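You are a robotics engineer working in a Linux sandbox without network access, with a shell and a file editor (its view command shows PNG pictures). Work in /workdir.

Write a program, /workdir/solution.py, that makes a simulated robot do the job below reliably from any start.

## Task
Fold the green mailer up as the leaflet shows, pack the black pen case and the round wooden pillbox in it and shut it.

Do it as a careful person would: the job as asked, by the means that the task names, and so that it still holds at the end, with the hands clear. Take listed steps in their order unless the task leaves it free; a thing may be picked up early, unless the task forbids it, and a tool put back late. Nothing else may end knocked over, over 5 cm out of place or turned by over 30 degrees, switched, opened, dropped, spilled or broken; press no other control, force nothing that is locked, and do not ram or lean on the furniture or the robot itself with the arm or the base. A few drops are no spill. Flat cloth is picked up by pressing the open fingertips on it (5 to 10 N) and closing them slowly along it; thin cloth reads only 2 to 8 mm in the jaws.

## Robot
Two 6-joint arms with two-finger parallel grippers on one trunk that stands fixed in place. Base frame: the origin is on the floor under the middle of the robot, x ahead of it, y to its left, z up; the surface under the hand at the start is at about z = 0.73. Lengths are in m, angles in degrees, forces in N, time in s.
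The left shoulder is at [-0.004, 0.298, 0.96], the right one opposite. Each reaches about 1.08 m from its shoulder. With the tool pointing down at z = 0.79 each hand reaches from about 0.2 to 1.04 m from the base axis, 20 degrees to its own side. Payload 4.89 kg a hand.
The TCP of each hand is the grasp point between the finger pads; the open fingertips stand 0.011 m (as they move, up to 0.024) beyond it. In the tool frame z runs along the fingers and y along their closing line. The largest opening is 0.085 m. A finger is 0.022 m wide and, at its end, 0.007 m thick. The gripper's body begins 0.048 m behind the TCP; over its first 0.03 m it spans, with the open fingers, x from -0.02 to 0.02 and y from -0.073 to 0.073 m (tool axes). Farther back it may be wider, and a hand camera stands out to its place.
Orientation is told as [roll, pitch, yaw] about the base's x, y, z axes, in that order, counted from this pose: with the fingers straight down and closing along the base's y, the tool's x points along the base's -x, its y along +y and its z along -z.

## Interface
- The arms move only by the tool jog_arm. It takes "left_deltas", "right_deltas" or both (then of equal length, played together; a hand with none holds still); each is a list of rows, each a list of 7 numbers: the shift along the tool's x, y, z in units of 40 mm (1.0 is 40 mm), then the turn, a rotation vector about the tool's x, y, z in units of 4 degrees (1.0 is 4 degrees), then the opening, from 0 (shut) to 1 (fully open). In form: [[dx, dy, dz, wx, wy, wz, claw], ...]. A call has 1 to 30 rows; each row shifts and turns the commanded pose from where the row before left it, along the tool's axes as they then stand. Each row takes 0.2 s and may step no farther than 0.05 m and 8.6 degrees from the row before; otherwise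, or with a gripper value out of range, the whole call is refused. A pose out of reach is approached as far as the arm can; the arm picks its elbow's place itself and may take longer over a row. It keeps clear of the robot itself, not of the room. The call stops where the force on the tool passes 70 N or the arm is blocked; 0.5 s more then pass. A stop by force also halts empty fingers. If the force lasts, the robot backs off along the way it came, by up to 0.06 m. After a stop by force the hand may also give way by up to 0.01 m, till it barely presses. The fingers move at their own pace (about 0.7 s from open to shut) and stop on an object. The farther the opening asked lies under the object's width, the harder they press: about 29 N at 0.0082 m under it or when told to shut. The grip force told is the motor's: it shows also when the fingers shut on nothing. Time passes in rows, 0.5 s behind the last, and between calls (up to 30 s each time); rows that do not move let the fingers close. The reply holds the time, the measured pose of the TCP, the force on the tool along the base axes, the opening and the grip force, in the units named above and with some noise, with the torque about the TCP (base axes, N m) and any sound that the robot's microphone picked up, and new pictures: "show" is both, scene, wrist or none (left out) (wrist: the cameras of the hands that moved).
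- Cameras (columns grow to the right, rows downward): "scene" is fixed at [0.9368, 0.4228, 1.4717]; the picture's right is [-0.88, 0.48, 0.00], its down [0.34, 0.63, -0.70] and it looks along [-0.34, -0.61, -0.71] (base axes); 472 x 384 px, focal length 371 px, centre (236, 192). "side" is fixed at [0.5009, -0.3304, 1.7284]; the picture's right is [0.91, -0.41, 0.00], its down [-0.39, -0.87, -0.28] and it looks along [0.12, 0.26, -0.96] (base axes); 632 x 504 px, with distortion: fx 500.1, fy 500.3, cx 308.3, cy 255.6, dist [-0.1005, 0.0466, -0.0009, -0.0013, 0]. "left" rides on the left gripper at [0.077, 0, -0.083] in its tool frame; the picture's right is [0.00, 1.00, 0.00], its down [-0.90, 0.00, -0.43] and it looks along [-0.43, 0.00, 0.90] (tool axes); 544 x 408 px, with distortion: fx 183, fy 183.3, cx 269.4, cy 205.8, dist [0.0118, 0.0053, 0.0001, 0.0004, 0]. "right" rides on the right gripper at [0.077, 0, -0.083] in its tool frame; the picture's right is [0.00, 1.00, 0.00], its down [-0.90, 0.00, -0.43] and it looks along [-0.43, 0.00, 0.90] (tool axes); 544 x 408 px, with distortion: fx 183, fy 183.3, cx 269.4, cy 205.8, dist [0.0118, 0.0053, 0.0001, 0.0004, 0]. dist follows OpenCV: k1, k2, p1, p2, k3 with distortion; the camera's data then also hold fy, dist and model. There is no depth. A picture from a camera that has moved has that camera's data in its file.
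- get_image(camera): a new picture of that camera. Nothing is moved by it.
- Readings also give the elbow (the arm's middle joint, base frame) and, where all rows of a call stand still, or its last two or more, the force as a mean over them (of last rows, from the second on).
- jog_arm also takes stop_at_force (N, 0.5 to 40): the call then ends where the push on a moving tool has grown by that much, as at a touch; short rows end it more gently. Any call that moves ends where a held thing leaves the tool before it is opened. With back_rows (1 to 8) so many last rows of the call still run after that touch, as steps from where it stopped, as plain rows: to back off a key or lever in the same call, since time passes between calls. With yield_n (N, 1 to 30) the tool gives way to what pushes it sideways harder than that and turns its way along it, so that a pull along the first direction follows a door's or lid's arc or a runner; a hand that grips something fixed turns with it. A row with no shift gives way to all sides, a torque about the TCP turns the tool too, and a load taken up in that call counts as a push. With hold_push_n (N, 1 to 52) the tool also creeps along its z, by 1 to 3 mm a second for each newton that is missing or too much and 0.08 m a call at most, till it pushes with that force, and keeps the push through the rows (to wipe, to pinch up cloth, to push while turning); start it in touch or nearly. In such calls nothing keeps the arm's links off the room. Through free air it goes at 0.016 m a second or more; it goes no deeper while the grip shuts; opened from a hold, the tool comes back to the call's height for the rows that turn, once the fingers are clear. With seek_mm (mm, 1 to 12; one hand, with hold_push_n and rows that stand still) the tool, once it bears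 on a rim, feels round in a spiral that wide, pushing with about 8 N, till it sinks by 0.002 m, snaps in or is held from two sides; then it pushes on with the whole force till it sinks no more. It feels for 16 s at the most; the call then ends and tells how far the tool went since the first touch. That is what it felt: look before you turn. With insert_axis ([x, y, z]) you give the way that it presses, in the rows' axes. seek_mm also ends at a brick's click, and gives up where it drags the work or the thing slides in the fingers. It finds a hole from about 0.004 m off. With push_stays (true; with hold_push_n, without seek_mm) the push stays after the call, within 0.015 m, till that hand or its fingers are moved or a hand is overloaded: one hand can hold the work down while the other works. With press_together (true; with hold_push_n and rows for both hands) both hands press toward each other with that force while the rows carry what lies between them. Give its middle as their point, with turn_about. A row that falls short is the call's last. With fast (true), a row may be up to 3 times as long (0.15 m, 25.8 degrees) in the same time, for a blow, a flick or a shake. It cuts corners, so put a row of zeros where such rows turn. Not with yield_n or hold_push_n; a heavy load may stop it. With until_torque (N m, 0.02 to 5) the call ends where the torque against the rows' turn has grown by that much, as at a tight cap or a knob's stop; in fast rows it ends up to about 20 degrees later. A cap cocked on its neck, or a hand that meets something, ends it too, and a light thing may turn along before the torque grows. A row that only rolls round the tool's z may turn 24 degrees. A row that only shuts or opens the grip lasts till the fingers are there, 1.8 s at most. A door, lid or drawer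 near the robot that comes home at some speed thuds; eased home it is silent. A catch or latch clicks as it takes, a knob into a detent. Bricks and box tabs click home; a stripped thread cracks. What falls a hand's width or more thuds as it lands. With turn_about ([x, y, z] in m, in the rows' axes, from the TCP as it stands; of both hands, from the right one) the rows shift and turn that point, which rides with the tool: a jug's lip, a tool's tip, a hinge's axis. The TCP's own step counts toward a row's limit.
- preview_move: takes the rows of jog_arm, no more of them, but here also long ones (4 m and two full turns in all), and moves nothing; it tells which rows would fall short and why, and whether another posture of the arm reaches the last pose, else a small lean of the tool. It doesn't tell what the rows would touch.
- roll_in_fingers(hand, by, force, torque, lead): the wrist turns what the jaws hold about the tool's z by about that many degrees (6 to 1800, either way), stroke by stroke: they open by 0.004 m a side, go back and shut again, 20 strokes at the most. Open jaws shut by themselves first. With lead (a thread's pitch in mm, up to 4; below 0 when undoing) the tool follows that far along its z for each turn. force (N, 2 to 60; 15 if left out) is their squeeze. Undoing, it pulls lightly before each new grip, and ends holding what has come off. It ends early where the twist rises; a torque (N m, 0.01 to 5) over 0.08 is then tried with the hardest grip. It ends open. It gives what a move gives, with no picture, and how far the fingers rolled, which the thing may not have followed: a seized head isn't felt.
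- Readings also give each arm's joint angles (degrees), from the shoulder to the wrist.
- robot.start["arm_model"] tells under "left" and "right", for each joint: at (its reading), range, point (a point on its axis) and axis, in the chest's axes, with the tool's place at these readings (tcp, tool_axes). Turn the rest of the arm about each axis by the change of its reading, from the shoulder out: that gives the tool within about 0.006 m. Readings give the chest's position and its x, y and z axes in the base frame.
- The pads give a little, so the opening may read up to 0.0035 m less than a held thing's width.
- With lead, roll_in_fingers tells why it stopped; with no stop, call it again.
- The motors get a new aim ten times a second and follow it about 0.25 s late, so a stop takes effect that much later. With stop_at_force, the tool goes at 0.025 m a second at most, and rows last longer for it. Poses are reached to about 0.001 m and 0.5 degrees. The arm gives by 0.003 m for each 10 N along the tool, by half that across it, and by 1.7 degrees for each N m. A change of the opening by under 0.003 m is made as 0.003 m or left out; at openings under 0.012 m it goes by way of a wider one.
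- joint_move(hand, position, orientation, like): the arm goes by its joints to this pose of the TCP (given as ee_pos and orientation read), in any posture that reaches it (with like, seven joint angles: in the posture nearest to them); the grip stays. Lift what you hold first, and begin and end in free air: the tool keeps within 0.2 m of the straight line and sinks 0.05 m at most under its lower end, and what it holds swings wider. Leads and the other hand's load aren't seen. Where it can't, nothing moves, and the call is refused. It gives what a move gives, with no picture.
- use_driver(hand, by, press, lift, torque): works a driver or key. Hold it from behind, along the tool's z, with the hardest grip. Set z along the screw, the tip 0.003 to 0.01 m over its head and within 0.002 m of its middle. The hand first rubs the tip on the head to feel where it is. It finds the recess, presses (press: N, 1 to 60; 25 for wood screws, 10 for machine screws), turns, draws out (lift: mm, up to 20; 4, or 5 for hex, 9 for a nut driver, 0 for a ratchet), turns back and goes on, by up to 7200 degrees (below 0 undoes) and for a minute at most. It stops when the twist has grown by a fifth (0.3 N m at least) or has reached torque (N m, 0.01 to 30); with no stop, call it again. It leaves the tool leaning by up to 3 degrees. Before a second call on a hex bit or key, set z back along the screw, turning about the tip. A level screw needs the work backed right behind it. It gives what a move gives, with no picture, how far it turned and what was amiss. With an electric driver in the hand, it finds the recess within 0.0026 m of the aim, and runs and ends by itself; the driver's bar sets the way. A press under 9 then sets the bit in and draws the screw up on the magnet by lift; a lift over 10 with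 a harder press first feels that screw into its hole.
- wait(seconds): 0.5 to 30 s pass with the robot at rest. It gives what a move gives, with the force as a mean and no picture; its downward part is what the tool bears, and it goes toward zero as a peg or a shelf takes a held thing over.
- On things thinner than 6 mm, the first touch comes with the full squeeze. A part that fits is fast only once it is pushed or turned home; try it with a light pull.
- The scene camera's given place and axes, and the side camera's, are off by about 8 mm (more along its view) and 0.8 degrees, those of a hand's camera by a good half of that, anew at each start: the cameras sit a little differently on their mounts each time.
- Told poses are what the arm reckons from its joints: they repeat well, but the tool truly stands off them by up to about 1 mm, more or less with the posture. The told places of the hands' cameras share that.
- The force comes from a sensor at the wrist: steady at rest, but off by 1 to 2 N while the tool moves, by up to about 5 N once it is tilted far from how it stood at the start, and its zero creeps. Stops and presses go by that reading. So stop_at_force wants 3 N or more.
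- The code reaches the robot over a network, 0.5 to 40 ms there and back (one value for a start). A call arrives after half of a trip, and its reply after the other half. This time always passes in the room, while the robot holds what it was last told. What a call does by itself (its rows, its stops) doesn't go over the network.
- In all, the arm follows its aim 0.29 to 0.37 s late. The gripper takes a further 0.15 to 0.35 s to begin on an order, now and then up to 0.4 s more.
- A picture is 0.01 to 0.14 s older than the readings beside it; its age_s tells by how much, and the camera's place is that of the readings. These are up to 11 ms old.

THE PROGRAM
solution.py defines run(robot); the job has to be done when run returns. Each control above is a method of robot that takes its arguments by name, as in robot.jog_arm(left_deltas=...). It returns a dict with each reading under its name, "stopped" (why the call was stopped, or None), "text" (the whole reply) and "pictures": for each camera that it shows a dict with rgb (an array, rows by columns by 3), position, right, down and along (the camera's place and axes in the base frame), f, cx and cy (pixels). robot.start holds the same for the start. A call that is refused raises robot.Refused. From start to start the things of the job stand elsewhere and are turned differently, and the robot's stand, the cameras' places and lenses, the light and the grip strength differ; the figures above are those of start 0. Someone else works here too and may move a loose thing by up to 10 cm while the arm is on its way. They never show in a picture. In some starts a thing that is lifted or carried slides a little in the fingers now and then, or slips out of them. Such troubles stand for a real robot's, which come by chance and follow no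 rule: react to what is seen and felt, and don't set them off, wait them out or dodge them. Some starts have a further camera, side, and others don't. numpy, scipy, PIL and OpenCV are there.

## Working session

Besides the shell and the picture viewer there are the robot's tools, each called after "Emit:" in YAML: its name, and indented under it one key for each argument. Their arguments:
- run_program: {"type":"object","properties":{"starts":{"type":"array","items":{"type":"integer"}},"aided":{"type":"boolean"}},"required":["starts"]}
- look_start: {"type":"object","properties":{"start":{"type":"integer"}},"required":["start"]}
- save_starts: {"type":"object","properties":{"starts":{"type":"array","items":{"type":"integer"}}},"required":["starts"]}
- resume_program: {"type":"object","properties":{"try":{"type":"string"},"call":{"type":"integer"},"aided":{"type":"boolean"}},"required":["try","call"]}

Start 0 reads:
time_s: 0.0
left_ee_pos: [0.5608, 0.0053, 1.0371]
left_orientation: [0.0, -0.1, 0.1]
left_wrist_force: [0.0, 0.0, 0.0]
left_ft_torque: [0.0, 0.0, 0.0]
left_opening: 0.085
left_grip_force: 0.1
left_joint angles: [27.8, 21.0, 0.0, 80.5, 101.5, 90.0, 27.8]
left_elbow: [0.1909, 0.3431, 1.3569]
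right_ee_pos: [0.4643, -0.4099, 1.0683]
right_orientation: [-0.1, 0.0, 0.0]
right_wrist_force: [0.0, 0.0, 0.0]
right_ft_torque: [0.0, 0.0, 0.0]
right_opening: 0.085
right_grip_force: 0.1
right_joint angles: [-17.9, -14.4, 0.0, 113.4, 99.1, 90.1, -17.9]
right_elbow: [-0.0382, -0.381, 1.372]
chest position: [0.0001, -0.0, 0.9599]
chest axes: [[1.0, 0.0004, 0.0], [-0.0004, 1.0, 0.0], [0.0, 0.0, 1.0]]
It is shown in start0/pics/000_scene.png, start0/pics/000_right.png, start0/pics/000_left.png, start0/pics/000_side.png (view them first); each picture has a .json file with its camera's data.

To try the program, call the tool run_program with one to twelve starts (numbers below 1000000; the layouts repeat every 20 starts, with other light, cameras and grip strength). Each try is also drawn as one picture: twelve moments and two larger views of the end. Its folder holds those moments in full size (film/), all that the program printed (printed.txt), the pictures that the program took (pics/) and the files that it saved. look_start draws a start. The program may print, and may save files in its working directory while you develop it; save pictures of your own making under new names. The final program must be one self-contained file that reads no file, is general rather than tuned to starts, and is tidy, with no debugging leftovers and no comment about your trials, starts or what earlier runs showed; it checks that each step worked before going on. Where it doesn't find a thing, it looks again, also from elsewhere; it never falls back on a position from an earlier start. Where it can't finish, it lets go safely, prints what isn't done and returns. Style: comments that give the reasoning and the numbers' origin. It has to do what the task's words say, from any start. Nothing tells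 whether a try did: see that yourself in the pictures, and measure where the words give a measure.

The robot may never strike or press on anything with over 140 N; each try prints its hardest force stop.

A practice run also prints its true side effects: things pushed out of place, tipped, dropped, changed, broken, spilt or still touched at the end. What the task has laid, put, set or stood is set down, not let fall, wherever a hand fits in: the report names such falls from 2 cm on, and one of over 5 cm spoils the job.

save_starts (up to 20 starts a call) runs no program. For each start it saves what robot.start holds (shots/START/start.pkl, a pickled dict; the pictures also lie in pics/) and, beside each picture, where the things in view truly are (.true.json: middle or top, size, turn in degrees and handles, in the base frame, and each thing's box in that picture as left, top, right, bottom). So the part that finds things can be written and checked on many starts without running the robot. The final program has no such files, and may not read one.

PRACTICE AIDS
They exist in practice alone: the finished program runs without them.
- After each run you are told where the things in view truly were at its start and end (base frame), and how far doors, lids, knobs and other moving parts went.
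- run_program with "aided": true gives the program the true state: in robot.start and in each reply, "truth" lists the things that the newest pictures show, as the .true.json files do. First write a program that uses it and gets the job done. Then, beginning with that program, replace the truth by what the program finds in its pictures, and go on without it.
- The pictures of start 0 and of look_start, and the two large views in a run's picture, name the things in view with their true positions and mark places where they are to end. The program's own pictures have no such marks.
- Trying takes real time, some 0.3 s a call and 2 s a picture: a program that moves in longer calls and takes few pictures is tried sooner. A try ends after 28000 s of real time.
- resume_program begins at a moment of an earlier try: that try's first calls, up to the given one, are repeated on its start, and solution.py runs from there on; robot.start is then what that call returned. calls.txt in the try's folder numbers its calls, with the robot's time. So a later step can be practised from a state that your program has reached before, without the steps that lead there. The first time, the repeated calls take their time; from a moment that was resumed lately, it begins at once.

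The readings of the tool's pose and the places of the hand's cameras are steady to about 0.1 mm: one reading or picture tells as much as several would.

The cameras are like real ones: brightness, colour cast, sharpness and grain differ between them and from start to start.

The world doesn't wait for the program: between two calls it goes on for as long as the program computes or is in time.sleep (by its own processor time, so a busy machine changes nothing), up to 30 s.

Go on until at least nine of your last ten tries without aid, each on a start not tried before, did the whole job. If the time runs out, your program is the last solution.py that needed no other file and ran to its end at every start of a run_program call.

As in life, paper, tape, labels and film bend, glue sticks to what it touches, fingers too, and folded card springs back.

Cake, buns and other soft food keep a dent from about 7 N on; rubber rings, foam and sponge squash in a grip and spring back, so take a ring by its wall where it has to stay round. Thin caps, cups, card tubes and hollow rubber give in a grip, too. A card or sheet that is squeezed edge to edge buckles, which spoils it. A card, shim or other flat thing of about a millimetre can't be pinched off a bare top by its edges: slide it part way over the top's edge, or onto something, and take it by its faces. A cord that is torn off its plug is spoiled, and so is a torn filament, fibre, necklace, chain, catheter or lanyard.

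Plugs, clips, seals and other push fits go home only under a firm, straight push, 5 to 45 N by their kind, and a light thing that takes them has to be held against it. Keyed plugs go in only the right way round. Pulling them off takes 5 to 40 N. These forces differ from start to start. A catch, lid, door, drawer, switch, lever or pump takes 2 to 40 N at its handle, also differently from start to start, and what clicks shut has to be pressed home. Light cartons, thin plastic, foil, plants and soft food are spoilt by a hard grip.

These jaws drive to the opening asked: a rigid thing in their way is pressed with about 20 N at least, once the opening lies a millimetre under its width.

```bash
cd /workdir; ls -laR . | head -50; cat start0/pics/*.json; nproc; free -g
```

```text
.:
total 16
drwxr-xr-x  4 agent agent 4096 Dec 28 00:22 .
drwxr-xr-x 22 root  root  4096 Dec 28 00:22 ..
drwxr-xr-x  2 agent agent 4096 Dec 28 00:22 pics
drwxr-xr-x  3 agent agent 4096 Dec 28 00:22 start0

./pics:
total 8
drwxr-xr-x 2 agent agent 4096 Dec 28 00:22 .
drwxr-xr-x 4 agent agent 4096 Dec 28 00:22 ..

./start0:
total 12
drwxr-xr-x 3 agent agent 4096 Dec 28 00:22 .
drwxr-xr-x 4 agent agent 4096 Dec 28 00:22 ..
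drwxr-xr-x 2 agent agent 4096 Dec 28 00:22 pics

./start0/pics:
total 1332
drwxr-xr-x 2 agent agent   4096 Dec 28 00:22 .
drwxr-xr-x 3 agent agent   4096 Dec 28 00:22 ..
-rw-r--r-- 1 agent agent    271 Jan  1  1970 000_left.json
-rw-r--r-- 1 agent agent 317194 Jan  1  1970 000_left.png
-rw-r--r-- 1 agent agent    272 Jan  1  1970 000_right.json
-rw-r--r-- 1 agent agent 289357 Jan  1  1970 000_right.png
-rw-r--r-- 1 agent agent    197 Jan  1  1970 000_scene.json
-rw-r--r-- 1 agent agent 316592 Jan  1  1970 000_scene.png
-rw-r--r-- 1 agent agent    279 Jan  1  1970 000_side.json
-rw-r--r-- 1 agent agent 406707 Jan  1  1970 000_side.png
{"position": [0.4838, 0.0053, 1.1196], "right": [-0.002, 1.0, -0.0006], "down": [0.9017, 0.002, 0.4323], "along": [0.4323, 0.0004, -0.9017], "f": 183.0, "cx": 269.4, "cy": 205.8, "fy": 183.3, "dist": [0.0118, 0.0053, 0.0001, 0.0004, 0], "model": "radial", "age_s": 0.034}{"position": [0.3882, -0.4095, 1.1505], "right": [-0.0011, 1.0, -0.0022], "down": [0.9019, 0.002, 0.432], "along": [0.432, -0.0015, -0.9019], "f": 183.0, "cx": 269.4, "cy": 205.8, "fy": 183.3, "dist": [0.0118, 0.0053, 0.0001, 0.0004, 0], "model": "radial", "age_s": 0.036}{"position": [0.9368, 0.4228, 1.4717], "right": [-0.8768, 0.4809, 0.0], "down": [0.3434, 0.6262, -0.6999], "along": [-0.3366, -0.6137, -0.7142], "f": 370.8, "cx": 236.0, "cy": 192.0, "age_s": 0.06}{"position": [0.5009, -0.3304, 1.7284], "right": [0.9117, -0.4108, 0.0], "down": [-0.3939, -0.8742, -0.2838], "along": [0.1166, 0.2588, -0.9589], "f": 500.1, "cx": 308.3, "cy": 255.6, "fy": 500.3, "dist": [-0.1005, 0.0466, -0.0009, -0.0013, 0], "model": "radial", "age_s": 0.093}2
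               total        used        free      shared  buff/cache   available
Mem:               3           0           3           0           0           3
Swap:              0           0           0
```

View /workdir/start0/pics/000_scene.png

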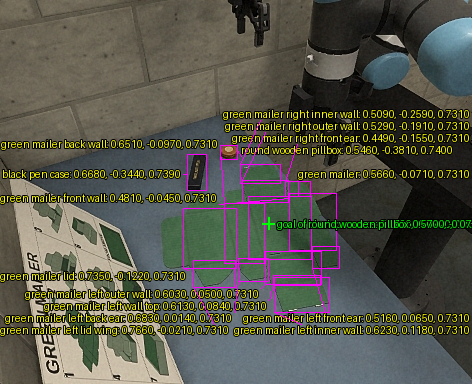

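View /workdir/start0/pics/000_side.png

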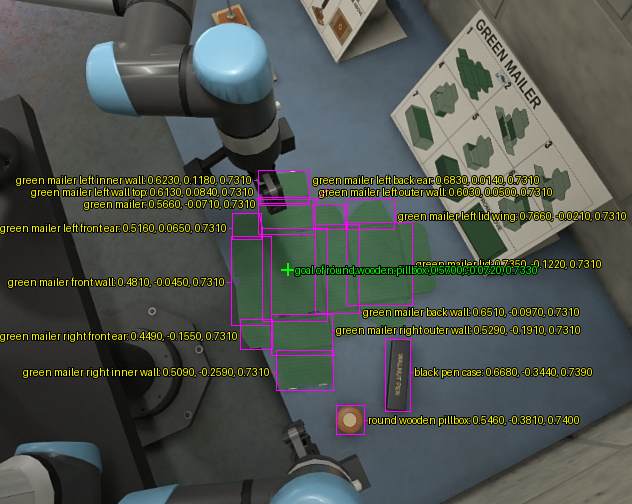

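View /workdir/start0/pics/000_left.png

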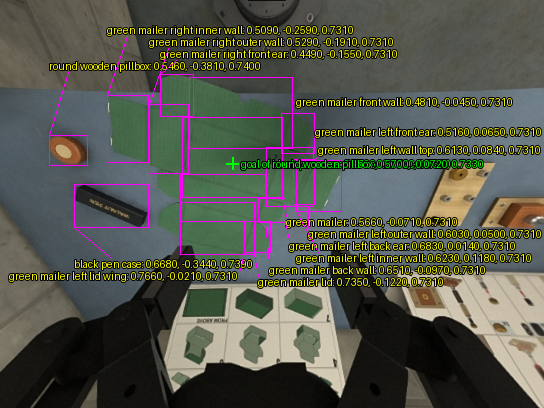

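View /workdir/start0/pics/000_right.png

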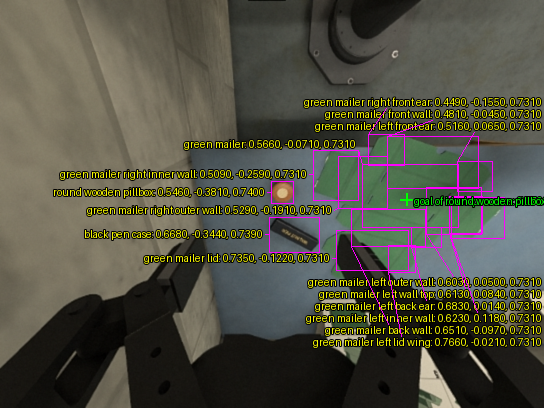

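Emit:
save_starts:
  starts: [0,1,2,3,4,5,6,7,8,9,10,11,12,13,14,15,16,17,18,19]

```text
shots/0: start.pkl, pics/000_scene.true.json, pics/000_right.true.json, pics/000_left.true.json, pics/000_side.true.json
shots/1: start.pkl, pics/000_scene.true.json, pics/000_right.true.json, pics/000_left.true.json, pics/000_side.true.json
shots/2: start.pkl, pics/000_scene.true.json, pics/000_right.true.json, pics/000_left.true.json, pics/000_side.true.json
shots/3: start.pkl, pics/000_scene.true.json, pics/000_right.true.json, pics/000_left.true.json, pics/000_side.true.json
shots/4: start.pkl, pics/000_scene.true.json, pics/000_right.true.json, pics/000_left.true.json, pics/000_side.true.json
shots/5: start.pkl, pics/000_scene.true.json, pics/000_right.true.json, pics/000_left.true.json, pics/000_side.true.json
shots/6: start.pkl, pics/000_scene.true.json, pics/000_right.true.json, pics/000_left.true.json, pics/000_side.true.json
shots/7: start.pkl, pics/000_scene.true.json, pics/000_right.true.json, pics/000_left.true.json, pics/000_side.true.json
shots/8: start.pkl, pics/000_scene.true.json, pics/000_right.true.json, pics/000_left.true.json, pics/000_side.true.json
shots/9: start.pkl, pics/000_scene.true.json, pics/000_right.true.json, pics/000_left.true.json, pics/000_side.true.json
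shots/10: start.pkl, pics/000_scene.true.json, pics/000_right.true.json, pics/000_left.true.json, pics/000_side.true.json
shots/11: start.pkl, pics/000_scene.true.json, pics/000_right.true.json, pics/000_left.true.json, pics/000_side.true.json
shots/12: start.pkl, pics/000_scene.true.json, pics/000_right.true.json, pics/000_left.true.json, pics/000_side.true.json
shots/13: start.pkl, pics/000_scene.true.json, pics/000_right.true.json, pics/000_left.true.json, pics/000_side.true.json
shots/14: start.pkl, pics/000_scene.true.json, pics/000_right.true.json, pics/000_left.true.json, pics/000_side.true.json
shots/15: start.pkl, pics/000_scene.true.json, pics/000_right.true.json, pics/000_left.true.json, pics/000_side.true.json
shots/16: start.pkl, pics/000_scene.true.json, pics/000_right.true.json, pics/000_left.true.json, pics/000_side.true.json
shots/17: start.pkl, pics/000_scene.true.json, pics/000_right.true.json, pics/000_left.true.json, pics/000_side.true.json
shots/18: start.pkl, pics/000_scene.true.json, pics/000_right.true.json, pics/000_left.true.json, pics/000_side.true.json
shots/19: start.pkl, pics/000_scene.true.json, pics/000_right.true.json, pics/000_left.true.json, pics/000_side.true.json
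```

```bash
cd /workdir; ls -R shots/0; cat shots/0/pics/000_side.true.json; echo; python3 -c "
import pickle
d=pickle.load(open('shots/0/start.pkl','rb'))
for k,v in d.items():
    if k=='pictures':
        for c,p in v.items(): print(c,{a:(b if a!='rgb' else b.shape) for a,b in p.items()})
    else: print(k,v)
"; python3 -V; pip list 2>/dev/null
```

```text
shots/0:
pics
start.pkl

shots/0/pics:
000_left.json
000_left.png
000_left.true.json
000_right.json
000_right.png
000_right.true.json
000_scene.json
000_scene.png
000_scene.true.json
000_side.json
000_side.png
000_side.true.json
{"time_s": 0.0, "things": [{"name": "green mailer", "centre": [0.566, -0.071, 0.731], "size": [0.186, 0.113, 0.003], "yaw": -107.0, "tilt": 0, "foot_top_z": [0.73, 0.733], "box": [262, 228, 327, 321]}, {"name": "black pen case", "centre": [0.668, -0.344, 0.739], "size": [0.135, 0.036, 0.019], "yaw": -121.0, "tilt": 0, "foot_top_z": [0.73, 0.749], "box": [385, 339, 410, 411]}, {"name": "green mailer inside", "top": [0.57, -0.072, 0.733], "size": [0.142, 0.086], "yaw": -107.0}, {"name": "round wooden pillbox", "centre": [0.546, -0.381, 0.74], "size": [0.051, 0.051, 0.02], "yaw": -49.0, "tilt": 0, "foot_top_z": [0.73, 0.75], "box": [336, 405, 364, 434]}, {"name": "green mailer left outer wall", "centre": [0.603, 0.05, 0.731], "moves": "turns", "axis": [0.96, -0.29, 0.0], "pivot": [0.593, 0.019, 0.731], "now": -0.0, "shut_open": [90.0, 0.0], "box": [258, 199, 315, 234]}, {"name": "green mailer left front ear", "centre": [0.516, 0.065, 0.731], "handles": [[0.525, 0.082, 0.731]], "moves": "turns", "axis": [0.96, -0.29, 0.0], "pivot": [0.506, 0.042, 0.731], "now": -0.0, "shut_open": [90.0, 0.0], "box": [232, 213, 261, 239]}, {"name": "green mailer front wall", "centre": [0.481, -0.045, 0.731], "moves":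 "turns", "axis": [0.29, 0.96, 0.0], "pivot": [0.512, -0.054, 0.731], "now": 0.0, "shut_open": [90.0, 0.0], "box": [231, 236, 271, 325]}, {"name": "green mailer left wall top", "centre": [0.613, 0.084, 0.731], "moves": "turns", "axis": [0.96, -0.29, 0.0], "pivot": [0.612, 0.081, 0.731], "now": 0.0, "shut_open": [90.0, 0.0], "box": [260, 197, 309, 205]}, {"name": "green mailer left back ear", "centre": [0.683, 0.014, 0.731], "handles": [[0.685, 0.034, 0.731]], "moves": "turns", "axis": [0.96, -0.29, 0.0], "pivot": [0.678, -0.011, 0.731], "now": 0.0, "shut_open": [90.0, 0.0], "box": [313, 204, 345, 229]}, {"name": "green mailer left inner wall", "centre": [0.623, 0.118, 0.731], "handles": [[0.631, 0.141, 0.731]], "moves": "turns", "axis": [0.96, -0.29, 0.0], "pivot": [0.614, 0.087, 0.731], "now": 0.0, "shut_open": [90.0, 0.0], "box": [258, 170, 309, 203]}, {"name": "green mailer back wall", "centre": [0.651, -0.097, 0.731], "moves": "turns", "axis": [-0.29, -0.96, 0.0], "pivot": [0.62, -0.087, 0.731], "now": -0.0, "shut_open": [90.0, 0.0], "box": [315, 224, 359, 313]}, {"name": "green mailer right front ear", "centre": [0.449, -0.155, 0.731], "handles": [[0.447, -0.175, 0.731]], "moves": "turns", "axis": [-0.96, 0.29, 0.0], "pivot": [0.454, -0.13, 0.731], "now": -0.0, "shut_open": [90.0, 0.0], "box": [240, 319, 272, 349]}, {"name": "green mailer right outer wall", "centre": [0.529, -0.191, 0.731], "moves": "turns", "axis": [-0.96, 0.29, 0.0], "pivot": [0.539, -0.16, 0.731], "now": -0.0, "shut_open": [90.0, 0.0], "box": [271, 314, 332, 355]}, {"name": "green mailer left lid wing", "centre": [0.766, -0.021, 0.731], "handles": [[0.784, -0.001, 0.731]], "moves": "turns", "axis": [0.96, -0.29, 0.0], "pivot": [0.757, -0.043, 0.731], "now": 0.0, "shut_open": [90.0, 0.0], "box": [347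, 199, 394, 229]}, {"name": "green mailer right inner wall", "centre": [0.509, -0.259, 0.731], "handles": [[0.502, -0.282, 0.731]], "moves": "turns", "axis": [-0.96, 0.29, 0.0], "pivot": [0.518, -0.229, 0.731], "now": 0.0, "shut_open": [90.0, 0.0], "box": [276, 350, 333, 390]}, {"name": "green mailer lid", "centre": [0.735, -0.122, 0.731], "moves": "turns", "axis": [-0.29, -0.96, 0.0], "pivot": [0.682, -0.106, 0.731], "now": -0.0, "shut_open": [90.0, 0.0], "box": [346, 222, 412, 305]}]}
stopped None
text time_s: 0.0
left_ee_pos: [0.5608, 0.0053, 1.0371]
left_orientation: [0.0, -0.1, 0.1]
left_wrist_force: [0.0, 0.0, 0.0]
left_ft_torque: [0.0, 0.0, 0.0]
left_opening: 0.085
left_grip_force: 0.1
left_joint angles: [27.8, 21.0, 0.0, 80.5, 101.5, 90.0, 27.8]
left_elbow: [0.1909, 0.3431, 1.3569]
right_ee_pos: [0.4643, -0.4099, 1.0683]
right_orientation: [-0.1, 0.0, 0.0]
right_wrist_force: [0.0, 0.0, 0.0]
right_ft_torque: [0.0, 0.0, 0.0]
right_opening: 0.085
right_grip_force: 0.1
right_joint angles: [-17.9, -14.4, 0.0, 113.4, 99.1, 90.1, -17.9]
right_elbow: [-0.0382, -0.381, 1.372]
chest position: [0.0001, -0.0, 0.9599]
chest axes: [[1.0, 0.0004, 0.0], [-0.0004, 1.0, 0.0], [0.0, 0.0, 1.0]]
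time_s 0.0
left_ee_pos [0.5608, 0.0053, 1.0371]
left_orientation [0.0, -0.1, 0.1]
left_wrist_force [0.0, 0.0, 0.0]
left_ft_torque [0.0, 0.0, 0.0]
left_opening 0.085
left_grip_force 0.1
left_joint angles [27.8, 21.0, 0.0, 80.5, 101.5, 90.0, 27.8]
left_elbow [0.1909, 0.3431, 1.3569]
right_ee_pos [0.4643, -0.4099, 1.0683]
right_orientation [-0.1, 0.0, 0.0]
right_wrist_force [0.0, 0.0, 0.0]
right_ft_torque [0.0, 0.0, 0.0]
right_opening 0.085
right_grip_force 0.1
right_joint angles [-17.9, -14.4, 0.0, 113.4, 99.1, 90.1, -17.9]
right_elbow [-0.0382, -0.381, 1.372]
chest position [0.0001, -0.0, 0.9599]
chest axes [[1.0, 0.0004, 0.0], [-0.0004, 1.0, 0.0], [0.0, 0.0, 1.0]]
scene {'position': array([0.9368, 0.4228, 1.4717]), 'right': array([-0.8768,  0.4809,  0.    ]), 'down': array([ 0.3434,  0.6262, -0.6999]), 'along': array([-0.3366, -0.6137, -0.7142]), 'f': 370.8, 'cx': 236.0, 'cy': 192.0, 'age_s': 0.06, 'rgb': (384, 472, 3)}
right {'position': array([ 0.3882, -0.4095,  1.1505]), 'right': array([-0.0011,  1.    , -0.0022]), 'down': array([0.9019, 0.002 , 0.432 ]), 'along': array([ 0.432 , -0.0015, -0.9019]), 'f': 183.0, 'cx': 269.4, 'cy': 205.8, 'fy': 183.3, 'dist': array([0.0118, 0.0053, 0.0001, 0.0004, 0.    ]), 'model': 'radial', 'age_s': 0.036, 'rgb': (408, 544, 3)}
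left {'position': array([0.4838, 0.0053, 1.1196]), 'right': array([-2.e-03,  1.e+00, -6.e-04]), 'down': array([0.9017, 0.002 , 0.4323]), 'along': array([ 4.323e-01,  4.000e-04, -9.017e-01]), 'f': 183.0, 'cx': 269.4, 'cy': 205.8, 'fy': 183.3, 'dist': array([0.0118, 0.0053, 0.0001, 0.0004, 0.    ]), 'model': 'radial', 'age_s': 0.034, 'rgb': (408, 544, 3)}
side {'position': array([ 0.5009, -0.3304,  1.7284]), 'right': array([ 0.9117, -0.4108,  0.    ]), 'down': array([-0.3939, -0.8742, -0.2838]), 'along': array([ 0.1166,  0.2588, -0.9589]), 'f': 500.1, 'cx': 308.3, 'cy': 255.6, 'fy': 500.3, 'dist': array([-0.1005,  0.0466, -0.0009, -0.0013,  0.    ]), 'model': 'radial', 'age_s': 0.093, 'rgb': (504, 632, 3)}
arm_model {'left': {'at': [27.76, 20.97, 0.0, 80.5, 101.52, 90.02, 27.81], 'range': [[-170.0, 170.0], [-95.0, 112.0], [0.0, 0.0], [2.0, 164.0], [-66.0, 273.0], [-170.0, 170.0], [-175.0, 175.0]], 'point': [[0.06, 0.42, 0.0], [-0.0043, 0.2979, 0.0], [-0.0043, 0.2979, 0.0], [0.1913, 0.343, 0.3969], [0.5313, 0.164, 0.3189], [0.4721, 0.0516, 0.3189], [0.5607, 0.0051, 0.219]], 'axis': [[0.0, 0.0, -1.0], [0.4658, 0.8849, 0.0], [0.0, 0.0, 0.0], [0.4658, 0.8849, 0.0], [-0.4658, -0.8849, 0.0], [0.8849, -0.4658, 0.0009], [-0.001, 0.0001, 1.0]], 'slides': [False, False, False, False, False, False, False], 'tcp': [0.5609, 0.0051, 0.077], 'tool_axes': [[-1.0, -0.0009, -0.001], [-0.0009, 1.0, -0.0001], [0.001, -0.0001, -1.0]]}, 'right': {'at': [-17.88, -14.42, 0.0, 113.42, 99.06, 90.08, -17.91], 'range': [[-170.0, 170.0], [-95.0, 112.0], [0.0, 0.0], [2.0, 164.0], [-66.0, 273.0], [-170.0, 170.0], [-175.0, 175.0]], 'point': [[0.06, -0.42, 0.0], [0.1024, -0.2887, 0.0], [0.1024, -0.2887, 0.0], [-0.0386, -0.3808, 0.4116], [0.3299, -0.4997, 0.3503], [0.3689, -0.3789, 0.3503], [0.4641, -0.4097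, 0.2504]], 'axis': [[0.0, 0.0, 1.0], [0.307, 0.9517, 0.0], [0.0, 0.0, 0.0], [0.307, 0.9517, 0.0], [-0.307, -0.9517, 0.0], [-0.9517, 0.307, -0.0011], [0.0006, -0.0017, -1.0]], 'slides': [False, False, False, False, False, False, False], 'tcp': [0.4642, -0.41, 0.1084], 'tool_axes': [[-1.0, -0.0005, -0.0006], [-0.0005, 1.0, -0.0017], [0.0006, -0.0017, -1.0]]}}
Python 3.13.15
```

```bash
cd /workdir; cat > dump.py <<'E'
import json,glob,pickle,numpy as np
for s in range(20):
    th={}
    for f in glob.glob(f'shots/{s}/pics/*.true.json'):
        for t in json.load(open(f))['things']: th.setdefault(t['name'],t)
    d=pickle.load(open(f'shots/{s}/start.pkl','rb'))
    print('==',s,list(d['pictures']),d['left_ee_pos'],d['right_ee_pos'],d['chest position'])
    for n,t in th.items():
        if 'moves' in t: continue
        print('   ',n,t.get('centre',t.get('top')),t['size'],t['yaw'],t.get('foot_top_z'))
E
python3 dump.py; python3 -c "
import numpy,scipy,cv2,PIL;print(numpy.__version__,scipy.__version__,cv2.__version__,PIL.__version__)
try:
  import matplotlib;print('mpl')
except Exception as e: print(e)
try:
  import mujoco;print('mj')
except Exception as e: print(e)
"
```

```text
== 0 ['scene', 'right', 'left', 'side'] [0.5608, 0.0053, 1.0371] [0.4643, -0.4099, 1.0683] [0.0001, -0.0, 0.9599]
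    green mailer [0.566, -0.071, 0.731] [0.186, 0.113, 0.003] -107.0 [0.73, 0.733]
    black pen case [0.668, -0.344, 0.739] [0.135, 0.036, 0.019] -121.0 [0.73, 0.749]
    green mailer inside [0.57, -0.072, 0.733] [0.142, 0.086] -107.0 None
    round wooden pillbox [0.546, -0.381, 0.74] [0.051, 0.051, 0.02] -49.0 [0.73, 0.75]
== 1 ['scene', 'right', 'left', 'side'] [0.6361, 0.1023, 1.0339] [0.6005, -0.4419, 1.0586] [0.0, 0.0001, 0.9598]
    green mailer [0.697, -0.063, 0.731] [0.186, 0.113, 0.003] 176.0 [0.73, 0.733]
    black pen case [0.505, -0.467, 0.739] [0.135, 0.036, 0.019] -96.0 [0.73, 0.749]
    green mailer inside [0.697, -0.067, 0.733] [0.142, 0.086] 176.0 None
    round wooden pillbox [0.667, -0.46, 0.74] [0.051, 0.051, 0.02] -74.0 [0.73, 0.75]
    steel bush [0.645, 0.295, 0.744] [0.014, 0.014, 0.012] -90.0 [0.738, 0.75]
    knurled brass nut [0.59, 0.295, 0.745] [0.024, 0.024, 0.014] -90.0 [0.738, 0.752]
    black spacer [0.7, 0.295, 0.747] [0.015, 0.015, 0.018] -90.0 [0.738, 0.756]
    small peg board [0.645, 0.32, 0.737] [0.09, 0.15, 0.014] -90.0 [0.73, 0.744]
== 2 ['scene', 'right', 'left', 'side'] [0.6653, 0.0818, 0.9805] [0.4406, -0.3459, 1.0006] [0.0001, -0.0, 0.9601]
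    green mailer [0.699, -0.071, 0.731] [0.186, 0.113, 0.003] -31.0 [0.73, 0.733]
    black pen case [0.695, -0.374, 0.739] [0.135, 0.036, 0.019] -97.0 [0.73, 0.749]
    green mailer inside [0.701, -0.067, 0.733] [0.142, 0.086] -31.0 None
    round wooden pillbox [0.594, -0.267, 0.74] [0.051, 0.051, 0.02] -131.0 [0.73, 0.75]
== 3 ['scene', 'right', 'left', 'side'] [0.5576, 0.0567, 1.0719] [0.5498, -0.3075, 1.0564] [-0.0, -0.0001, 0.96]
    green mailer [0.682, 0.003, 0.731] [0.186, 0.113, 0.003] -78.0 [0.73, 0.733]
    black pen case [0.892, -0.365, 0.739] [0.135, 0.036, 0.019] 115.0 [0.73, 0.749]
    green mailer inside [0.686, 0.004, 0.733] [0.142, 0.086] -78.0 None
    round wooden pillbox [0.627, -0.365, 0.74] [0.051, 0.051, 0.02] 109.0 [0.73, 0.75]
== 4 ['scene', 'right', 'left', 'side'] [0.5554, -0.0721, 1.0627] [0.4248, -0.4343, 1.0191] [0.0001, 0.0, 0.9601]
    green mailer [0.569, -0.199, 0.731] [0.186, 0.113, 0.003] -63.0 [0.73, 0.733]
    black pen case [0.813, -0.378, 0.739] [0.135, 0.036, 0.019] 23.0 [0.73, 0.749]
    green mailer inside [0.573, -0.197, 0.733] [0.142, 0.086] -63.0 None
    round wooden pillbox [0.555, -0.476, 0.74] [0.051, 0.051, 0.02] -19.0 [0.73, 0.75]
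== 5 ['scene', 'right', 'left', 'side'] [0.5586, 0.0498, 1.0568] [0.6187, -0.4548, 1.0268] [0.0001, -0.0, 0.9598]
    green mailer [0.612, -0.078, 0.731] [0.186, 0.113, 0.003] -101.0 [0.73, 0.733]
    black pen case [0.65, -0.495, 0.739] [0.135, 0.036, 0.019] -54.0 [0.73, 0.749]
    green mailer inside [0.616, -0.079, 0.733] [0.142, 0.086] -101.0 None
    round wooden pillbox [0.71, -0.34, 0.74] [0.051, 0.051, 0.02] -108.0 [0.73, 0.75]
== 6 ['scene', 'right', 'left', 'side'] [0.5496, 0.1119, 0.9767] [0.5801, -0.4078, 1.03] [0.0001, -0.0001, 0.9601]
    green mailer [0.54, -0.033, 0.731] [0.186, 0.113, 0.003] -73.0 [0.73, 0.733]
    black pen case [0.713, -0.317, 0.739] [0.135, 0.036, 0.019] 153.0 [0.73, 0.749]
    green mailer inside [0.544, -0.031, 0.733] [0.142, 0.086] -73.0 None
    round wooden pillbox [0.552, -0.315, 0.74] [0.051, 0.051, 0.02] -179.0 [0.73, 0.75]
== 7 ['scene', 'right', 'left', 'side'] [0.5568, 0.061, 1.0454] [0.6361, -0.4284, 0.9635] [-0.0001, 0.0001, 0.9599]
    green mailer [0.674, -0.064, 0.731] [0.186, 0.113, 0.003] -65.0 [0.73, 0.733]
    black pen case [0.768, -0.421, 0.739] [0.135, 0.036, 0.019] 27.0 [0.73, 0.749]
    green mailer inside [0.678, -0.063, 0.733] [0.142, 0.086] -65.0 None
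    round wooden pillbox [0.585, -0.366, 0.74] [0.051, 0.051, 0.02] 27.0 [0.73, 0.75]
== 8 ['scene', 'right', 'left', 'side'] [0.5403, 0.1493, 0.9887] [0.5355, -0.3718, 1.0644] [-0.0, 0.0002, 0.9598]
    green mailer [0.634, 0.042, 0.731] [0.186, 0.113, 0.003] -90.0 [0.73, 0.733]
    black pen case [0.559, -0.399, 0.739] [0.135, 0.036, 0.019] -18.0 [0.73, 0.749]
    green mailer inside [0.638, 0.042, 0.733] [0.142, 0.086] -90.0 None
    round wooden pillbox [0.591, -0.289, 0.74] [0.051, 0.051, 0.02] -89.0 [0.73, 0.75]
    knurled brass nut [0.59, 0.395, 0.745] [0.024, 0.024, 0.014] -90.0 [0.738, 0.752]
    steel bush [0.645, 0.395, 0.744] [0.014, 0.014, 0.012] -90.0 [0.738, 0.75]
== 9 ['scene', 'right', 'left', 'side'] [0.5947, 0.1612, 0.9976] [0.5909, -0.4222, 1.014] [-0.0001, 0.0001, 0.96]
    green mailer [0.7, -0.048, 0.731] [0.186, 0.113, 0.003] -90.0 [0.73, 0.733]
    black pen case [0.842, -0.389, 0.739] [0.135, 0.036, 0.019] -108.0 [0.73, 0.749]
    green mailer inside [0.704, -0.048, 0.733] [0.142, 0.086] -90.0 None
    round wooden pillbox [0.737, -0.339, 0.74] [0.051, 0.051, 0.02] -105.0 [0.73, 0.75]
    knurled brass nut [0.69, 0.395, 0.745] [0.024, 0.024, 0.014] -90.0 [0.738, 0.752]
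    steel bush [0.745, 0.395, 0.744] [0.014, 0.014, 0.012] -90.0 [0.738, 0.75]
== 10 ['scene', 'right', 'left', 'side'] [0.5582, 0.0501, 1.0428] [0.5888, -0.5249, 0.9879] [0.0001, -0.0001, 0.9601]
    green mailer [0.726, -0.144, 0.731] [0.186, 0.113, 0.003] 59.0 [0.73, 0.733]
    black pen case [0.769, -0.45, 0.739] [0.135, 0.036, 0.019] -36.0 [0.73, 0.749]
    green mailer inside [0.723, -0.142, 0.733] [0.142, 0.086] 59.0 None
    round wooden pillbox [0.594, -0.505, 0.74] [0.051, 0.051, 0.02] -62.0 [0.73, 0.75]
    knurled brass nut [0.59, 0.295, 0.745] [0.024, 0.024, 0.014] -90.0 [0.738, 0.752]
    steel bush [0.645, 0.295, 0.744] [0.014, 0.014, 0.012] -90.0 [0.738, 0.75]
== 11 ['scene', 'right', 'left', 'side'] [0.5554, 0.0762, 1.0413] [0.5809, -0.443, 0.991] [-0.0001, -0.0, 0.96]
    green mailer [0.597, -0.074, 0.731] [0.186, 0.113, 0.003] -65.0 [0.73, 0.733]
    black pen case [0.827, -0.278, 0.739] [0.135, 0.036, 0.019] 99.0 [0.73, 0.749]
    green mailer inside [0.601, -0.073, 0.733] [0.142, 0.086] -65.0 None
    round wooden pillbox [0.58, -0.359, 0.74] [0.051, 0.051, 0.02] 144.0 [0.73, 0.75]
    knurled brass nut [0.59, 0.295, 0.745] [0.024, 0.024, 0.014] -90.0 [0.738, 0.752]
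== 12 ['scene', 'right', 'left', 'side'] [0.5829, 0.1257, 1.0403] [0.5168, -0.3908, 0.9801] [0.0001, -0.0, 0.9602]
    green mailer [0.686, 0.01, 0.731] [0.186, 0.113, 0.003] -73.0 [0.73, 0.733]
    black pen case [0.626, -0.337, 0.739] [0.135, 0.036, 0.019] 101.0 [0.73, 0.749]
    green mailer inside [0.69, 0.011, 0.733] [0.142, 0.086] -73.0 None
    round wooden pillbox [0.77, -0.306, 0.74] [0.051, 0.051, 0.02] 10.0 [0.73, 0.75]
    knurled brass nut [0.69, 0.395, 0.745] [0.024, 0.024, 0.014] -90.0 [0.738, 0.752]
== 13 ['scene', 'right', 'left', 'side'] [0.6458, 0.0416, 0.9799] [0.4297, -0.3597, 0.9809] [-0.0001, 0.0, 0.9602]
    green mailer [0.545, -0.043, 0.731] [0.186, 0.113, 0.003] -90.0 [0.73, 0.733]
    black pen case [0.693, -0.341, 0.739] [0.135, 0.036, 0.019] -120.0 [0.73, 0.749]
    green mailer inside [0.549, -0.043, 0.733] [0.142, 0.086] -90.0 None
    round wooden pillbox [0.553, -0.364, 0.74] [0.051, 0.051, 0.02] -63.0 [0.73, 0.75]
== 14 ['scene', 'right', 'left', 'side'] [0.5596, 0.0308, 1.0716] [0.5427, -0.3882, 1.0143] [0.0001, -0.0001, 0.9601]
    green mailer [0.694, -0.112, 0.731] [0.186, 0.113, 0.003] -3.0 [0.73, 0.733]
    black pen case [0.644, -0.308, 0.739] [0.135, 0.036, 0.019] 159.0 [0.73, 0.749]
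    green mailer inside [0.694, -0.108, 0.733] [0.142, 0.086] -3.0 None
    round wooden pillbox [0.567, -0.422, 0.74] [0.051, 0.051, 0.02] -51.0 [0.73, 0.75]
== 15 ['scene', 'right', 'left', 'side'] [0.5471, 0.1231, 0.9653] [0.4448, -0.3414, 0.9808] [-0.0, -0.0002, 0.9601]
    green mailer [0.665, 0.049, 0.731] [0.186, 0.113, 0.003] -148.0 [0.73, 0.733]
    black pen case [0.755, -0.333, 0.739] [0.135, 0.036, 0.019] -87.0 [0.73, 0.749]
    green mailer inside [0.667, 0.045, 0.733] [0.142, 0.086] -148.0 None
    round wooden pillbox [0.639, -0.383, 0.74] [0.051, 0.051, 0.02] 21.0 [0.73, 0.75]
    knurled brass nut [0.64, 0.395, 0.745] [0.024, 0.024, 0.014] -90.0 [0.738, 0.752]
== 16 ['scene', 'right', 'left', 'side'] [0.6205, 0.0985, 1.0264] [0.5585, -0.3293, 1.0154] [0.0002, 0.0001, 0.96]
    green mailer [0.61, -0.019, 0.731] [0.186, 0.113, 0.003] -99.0 [0.73, 0.733]
    black pen case [0.714, -0.312, 0.739] [0.135, 0.036, 0.019] -116.0 [0.73, 0.749]
    green mailer inside [0.614, -0.02, 0.733] [0.142, 0.086] -99.0 None
    round wooden pillbox [0.512, -0.319, 0.74] [0.051, 0.051, 0.02] 32.0 [0.73, 0.75]
== 17 ['scene', 'right', 'left', 'side'] [0.5573, 0.0635, 1.019] [0.4327, -0.357, 1.0575] [-0.0, 0.0001, 0.9601]
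    green mailer [0.522, -0.023, 0.731] [0.186, 0.113, 0.003] -88.0 [0.73, 0.733]
    black pen case [0.785, -0.282, 0.739] [0.135, 0.036, 0.019] 151.0 [0.73, 0.749]
    green mailer inside [0.526, -0.023, 0.733] [0.142, 0.086] -88.0 None
    round wooden pillbox [0.658, -0.239, 0.74] [0.051, 0.051, 0.02] 148.0 [0.73, 0.75]
== 18 ['scene', 'right', 'left', 'side'] [0.5286, 0.3289, 1.0602] [0.5469, -0.1231, 1.0518] [0.0001, -0.0, 0.96]
    green mailer [0.74, 0.266, 0.731] [0.186, 0.113, 0.003] 84.0 [0.73, 0.733]
    black pen case [0.912, -0.005, 0.739] [0.135, 0.036, 0.019] 162.0 [0.73, 0.749]
    green mailer inside [0.736, 0.266, 0.733] [0.142, 0.086] 84.0 None
    round wooden pillbox [0.97, 0.078, 0.74] [0.051, 0.051, 0.02] -74.0 [0.73, 0.75]
== 19 ['scene', 'right', 'left', 'side'] [0.6594, 0.1827, 1.0009] [0.6757, -0.3903, 1.0705] [-0.0001, -0.0001, 0.9601]
    green mailer [0.457, 0.058, 0.731] [0.186, 0.113, 0.003] -53.0 [0.73, 0.733]
    black pen case [0.642, -0.31, 0.739] [0.135, 0.036, 0.019] 152.0 [0.73, 0.749]
    green mailer inside [0.46, 0.06, 0.733] [0.142, 0.086] -53.0 None
    round wooden pillbox [0.524, -0.277, 0.74] [0.051, 0.051, 0.02] 8.0 [0.73, 0.75]
    mailer leaflet [0.863, 0.009, 0.863] [0.42, 0.193, 0.265] -86.0 [0.73, 0.995]
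    black spacer [0.55, 0.395, 0.747] [0.015, 0.015, 0.018] -90.0 [0.738, 0.756]
    steel bush [0.495, 0.395, 0.744] [0.014, 0.014, 0.012] -90.0 [0.738, 0.75]
2.3.5 1.16.1 4.12.0 12.3.0
No module named 'matplotlib'
mj
```

```bash
cd /workdir; python3 -c "
from PIL import Image
ims=[Image.open(f'shots/{s}/pics/000_scene.png').convert('RGB') for s in range(20)]
print([i.size for i in ims])
W,H=472,384
for k in range(2):
  M=Image.new('RGB',(W*4,H*3))
  for i,im in enumerate(ims[k*10:k*10+10]): M.paste(im.resize((W,H)),((i%4)*W,(i//4)*H))
  M.save(f'm{k}.png')
im=Image.open('shots/0/pics/000_side.png');im.resize((im.width*2,im.height*2),Image.LANCZOS).save('a.png')
"
```

```text
[(472, 384), (472, 384), (472, 384), (472, 384), (472, 384), (472, 384), (472, 384), (472, 384), (472, 384), (472, 384), (472, 384), (472, 384), (472, 384), (472, 384), (472, 384), (472, 384), (472, 384), (472, 384), (472, 384), (472, 384)]
```

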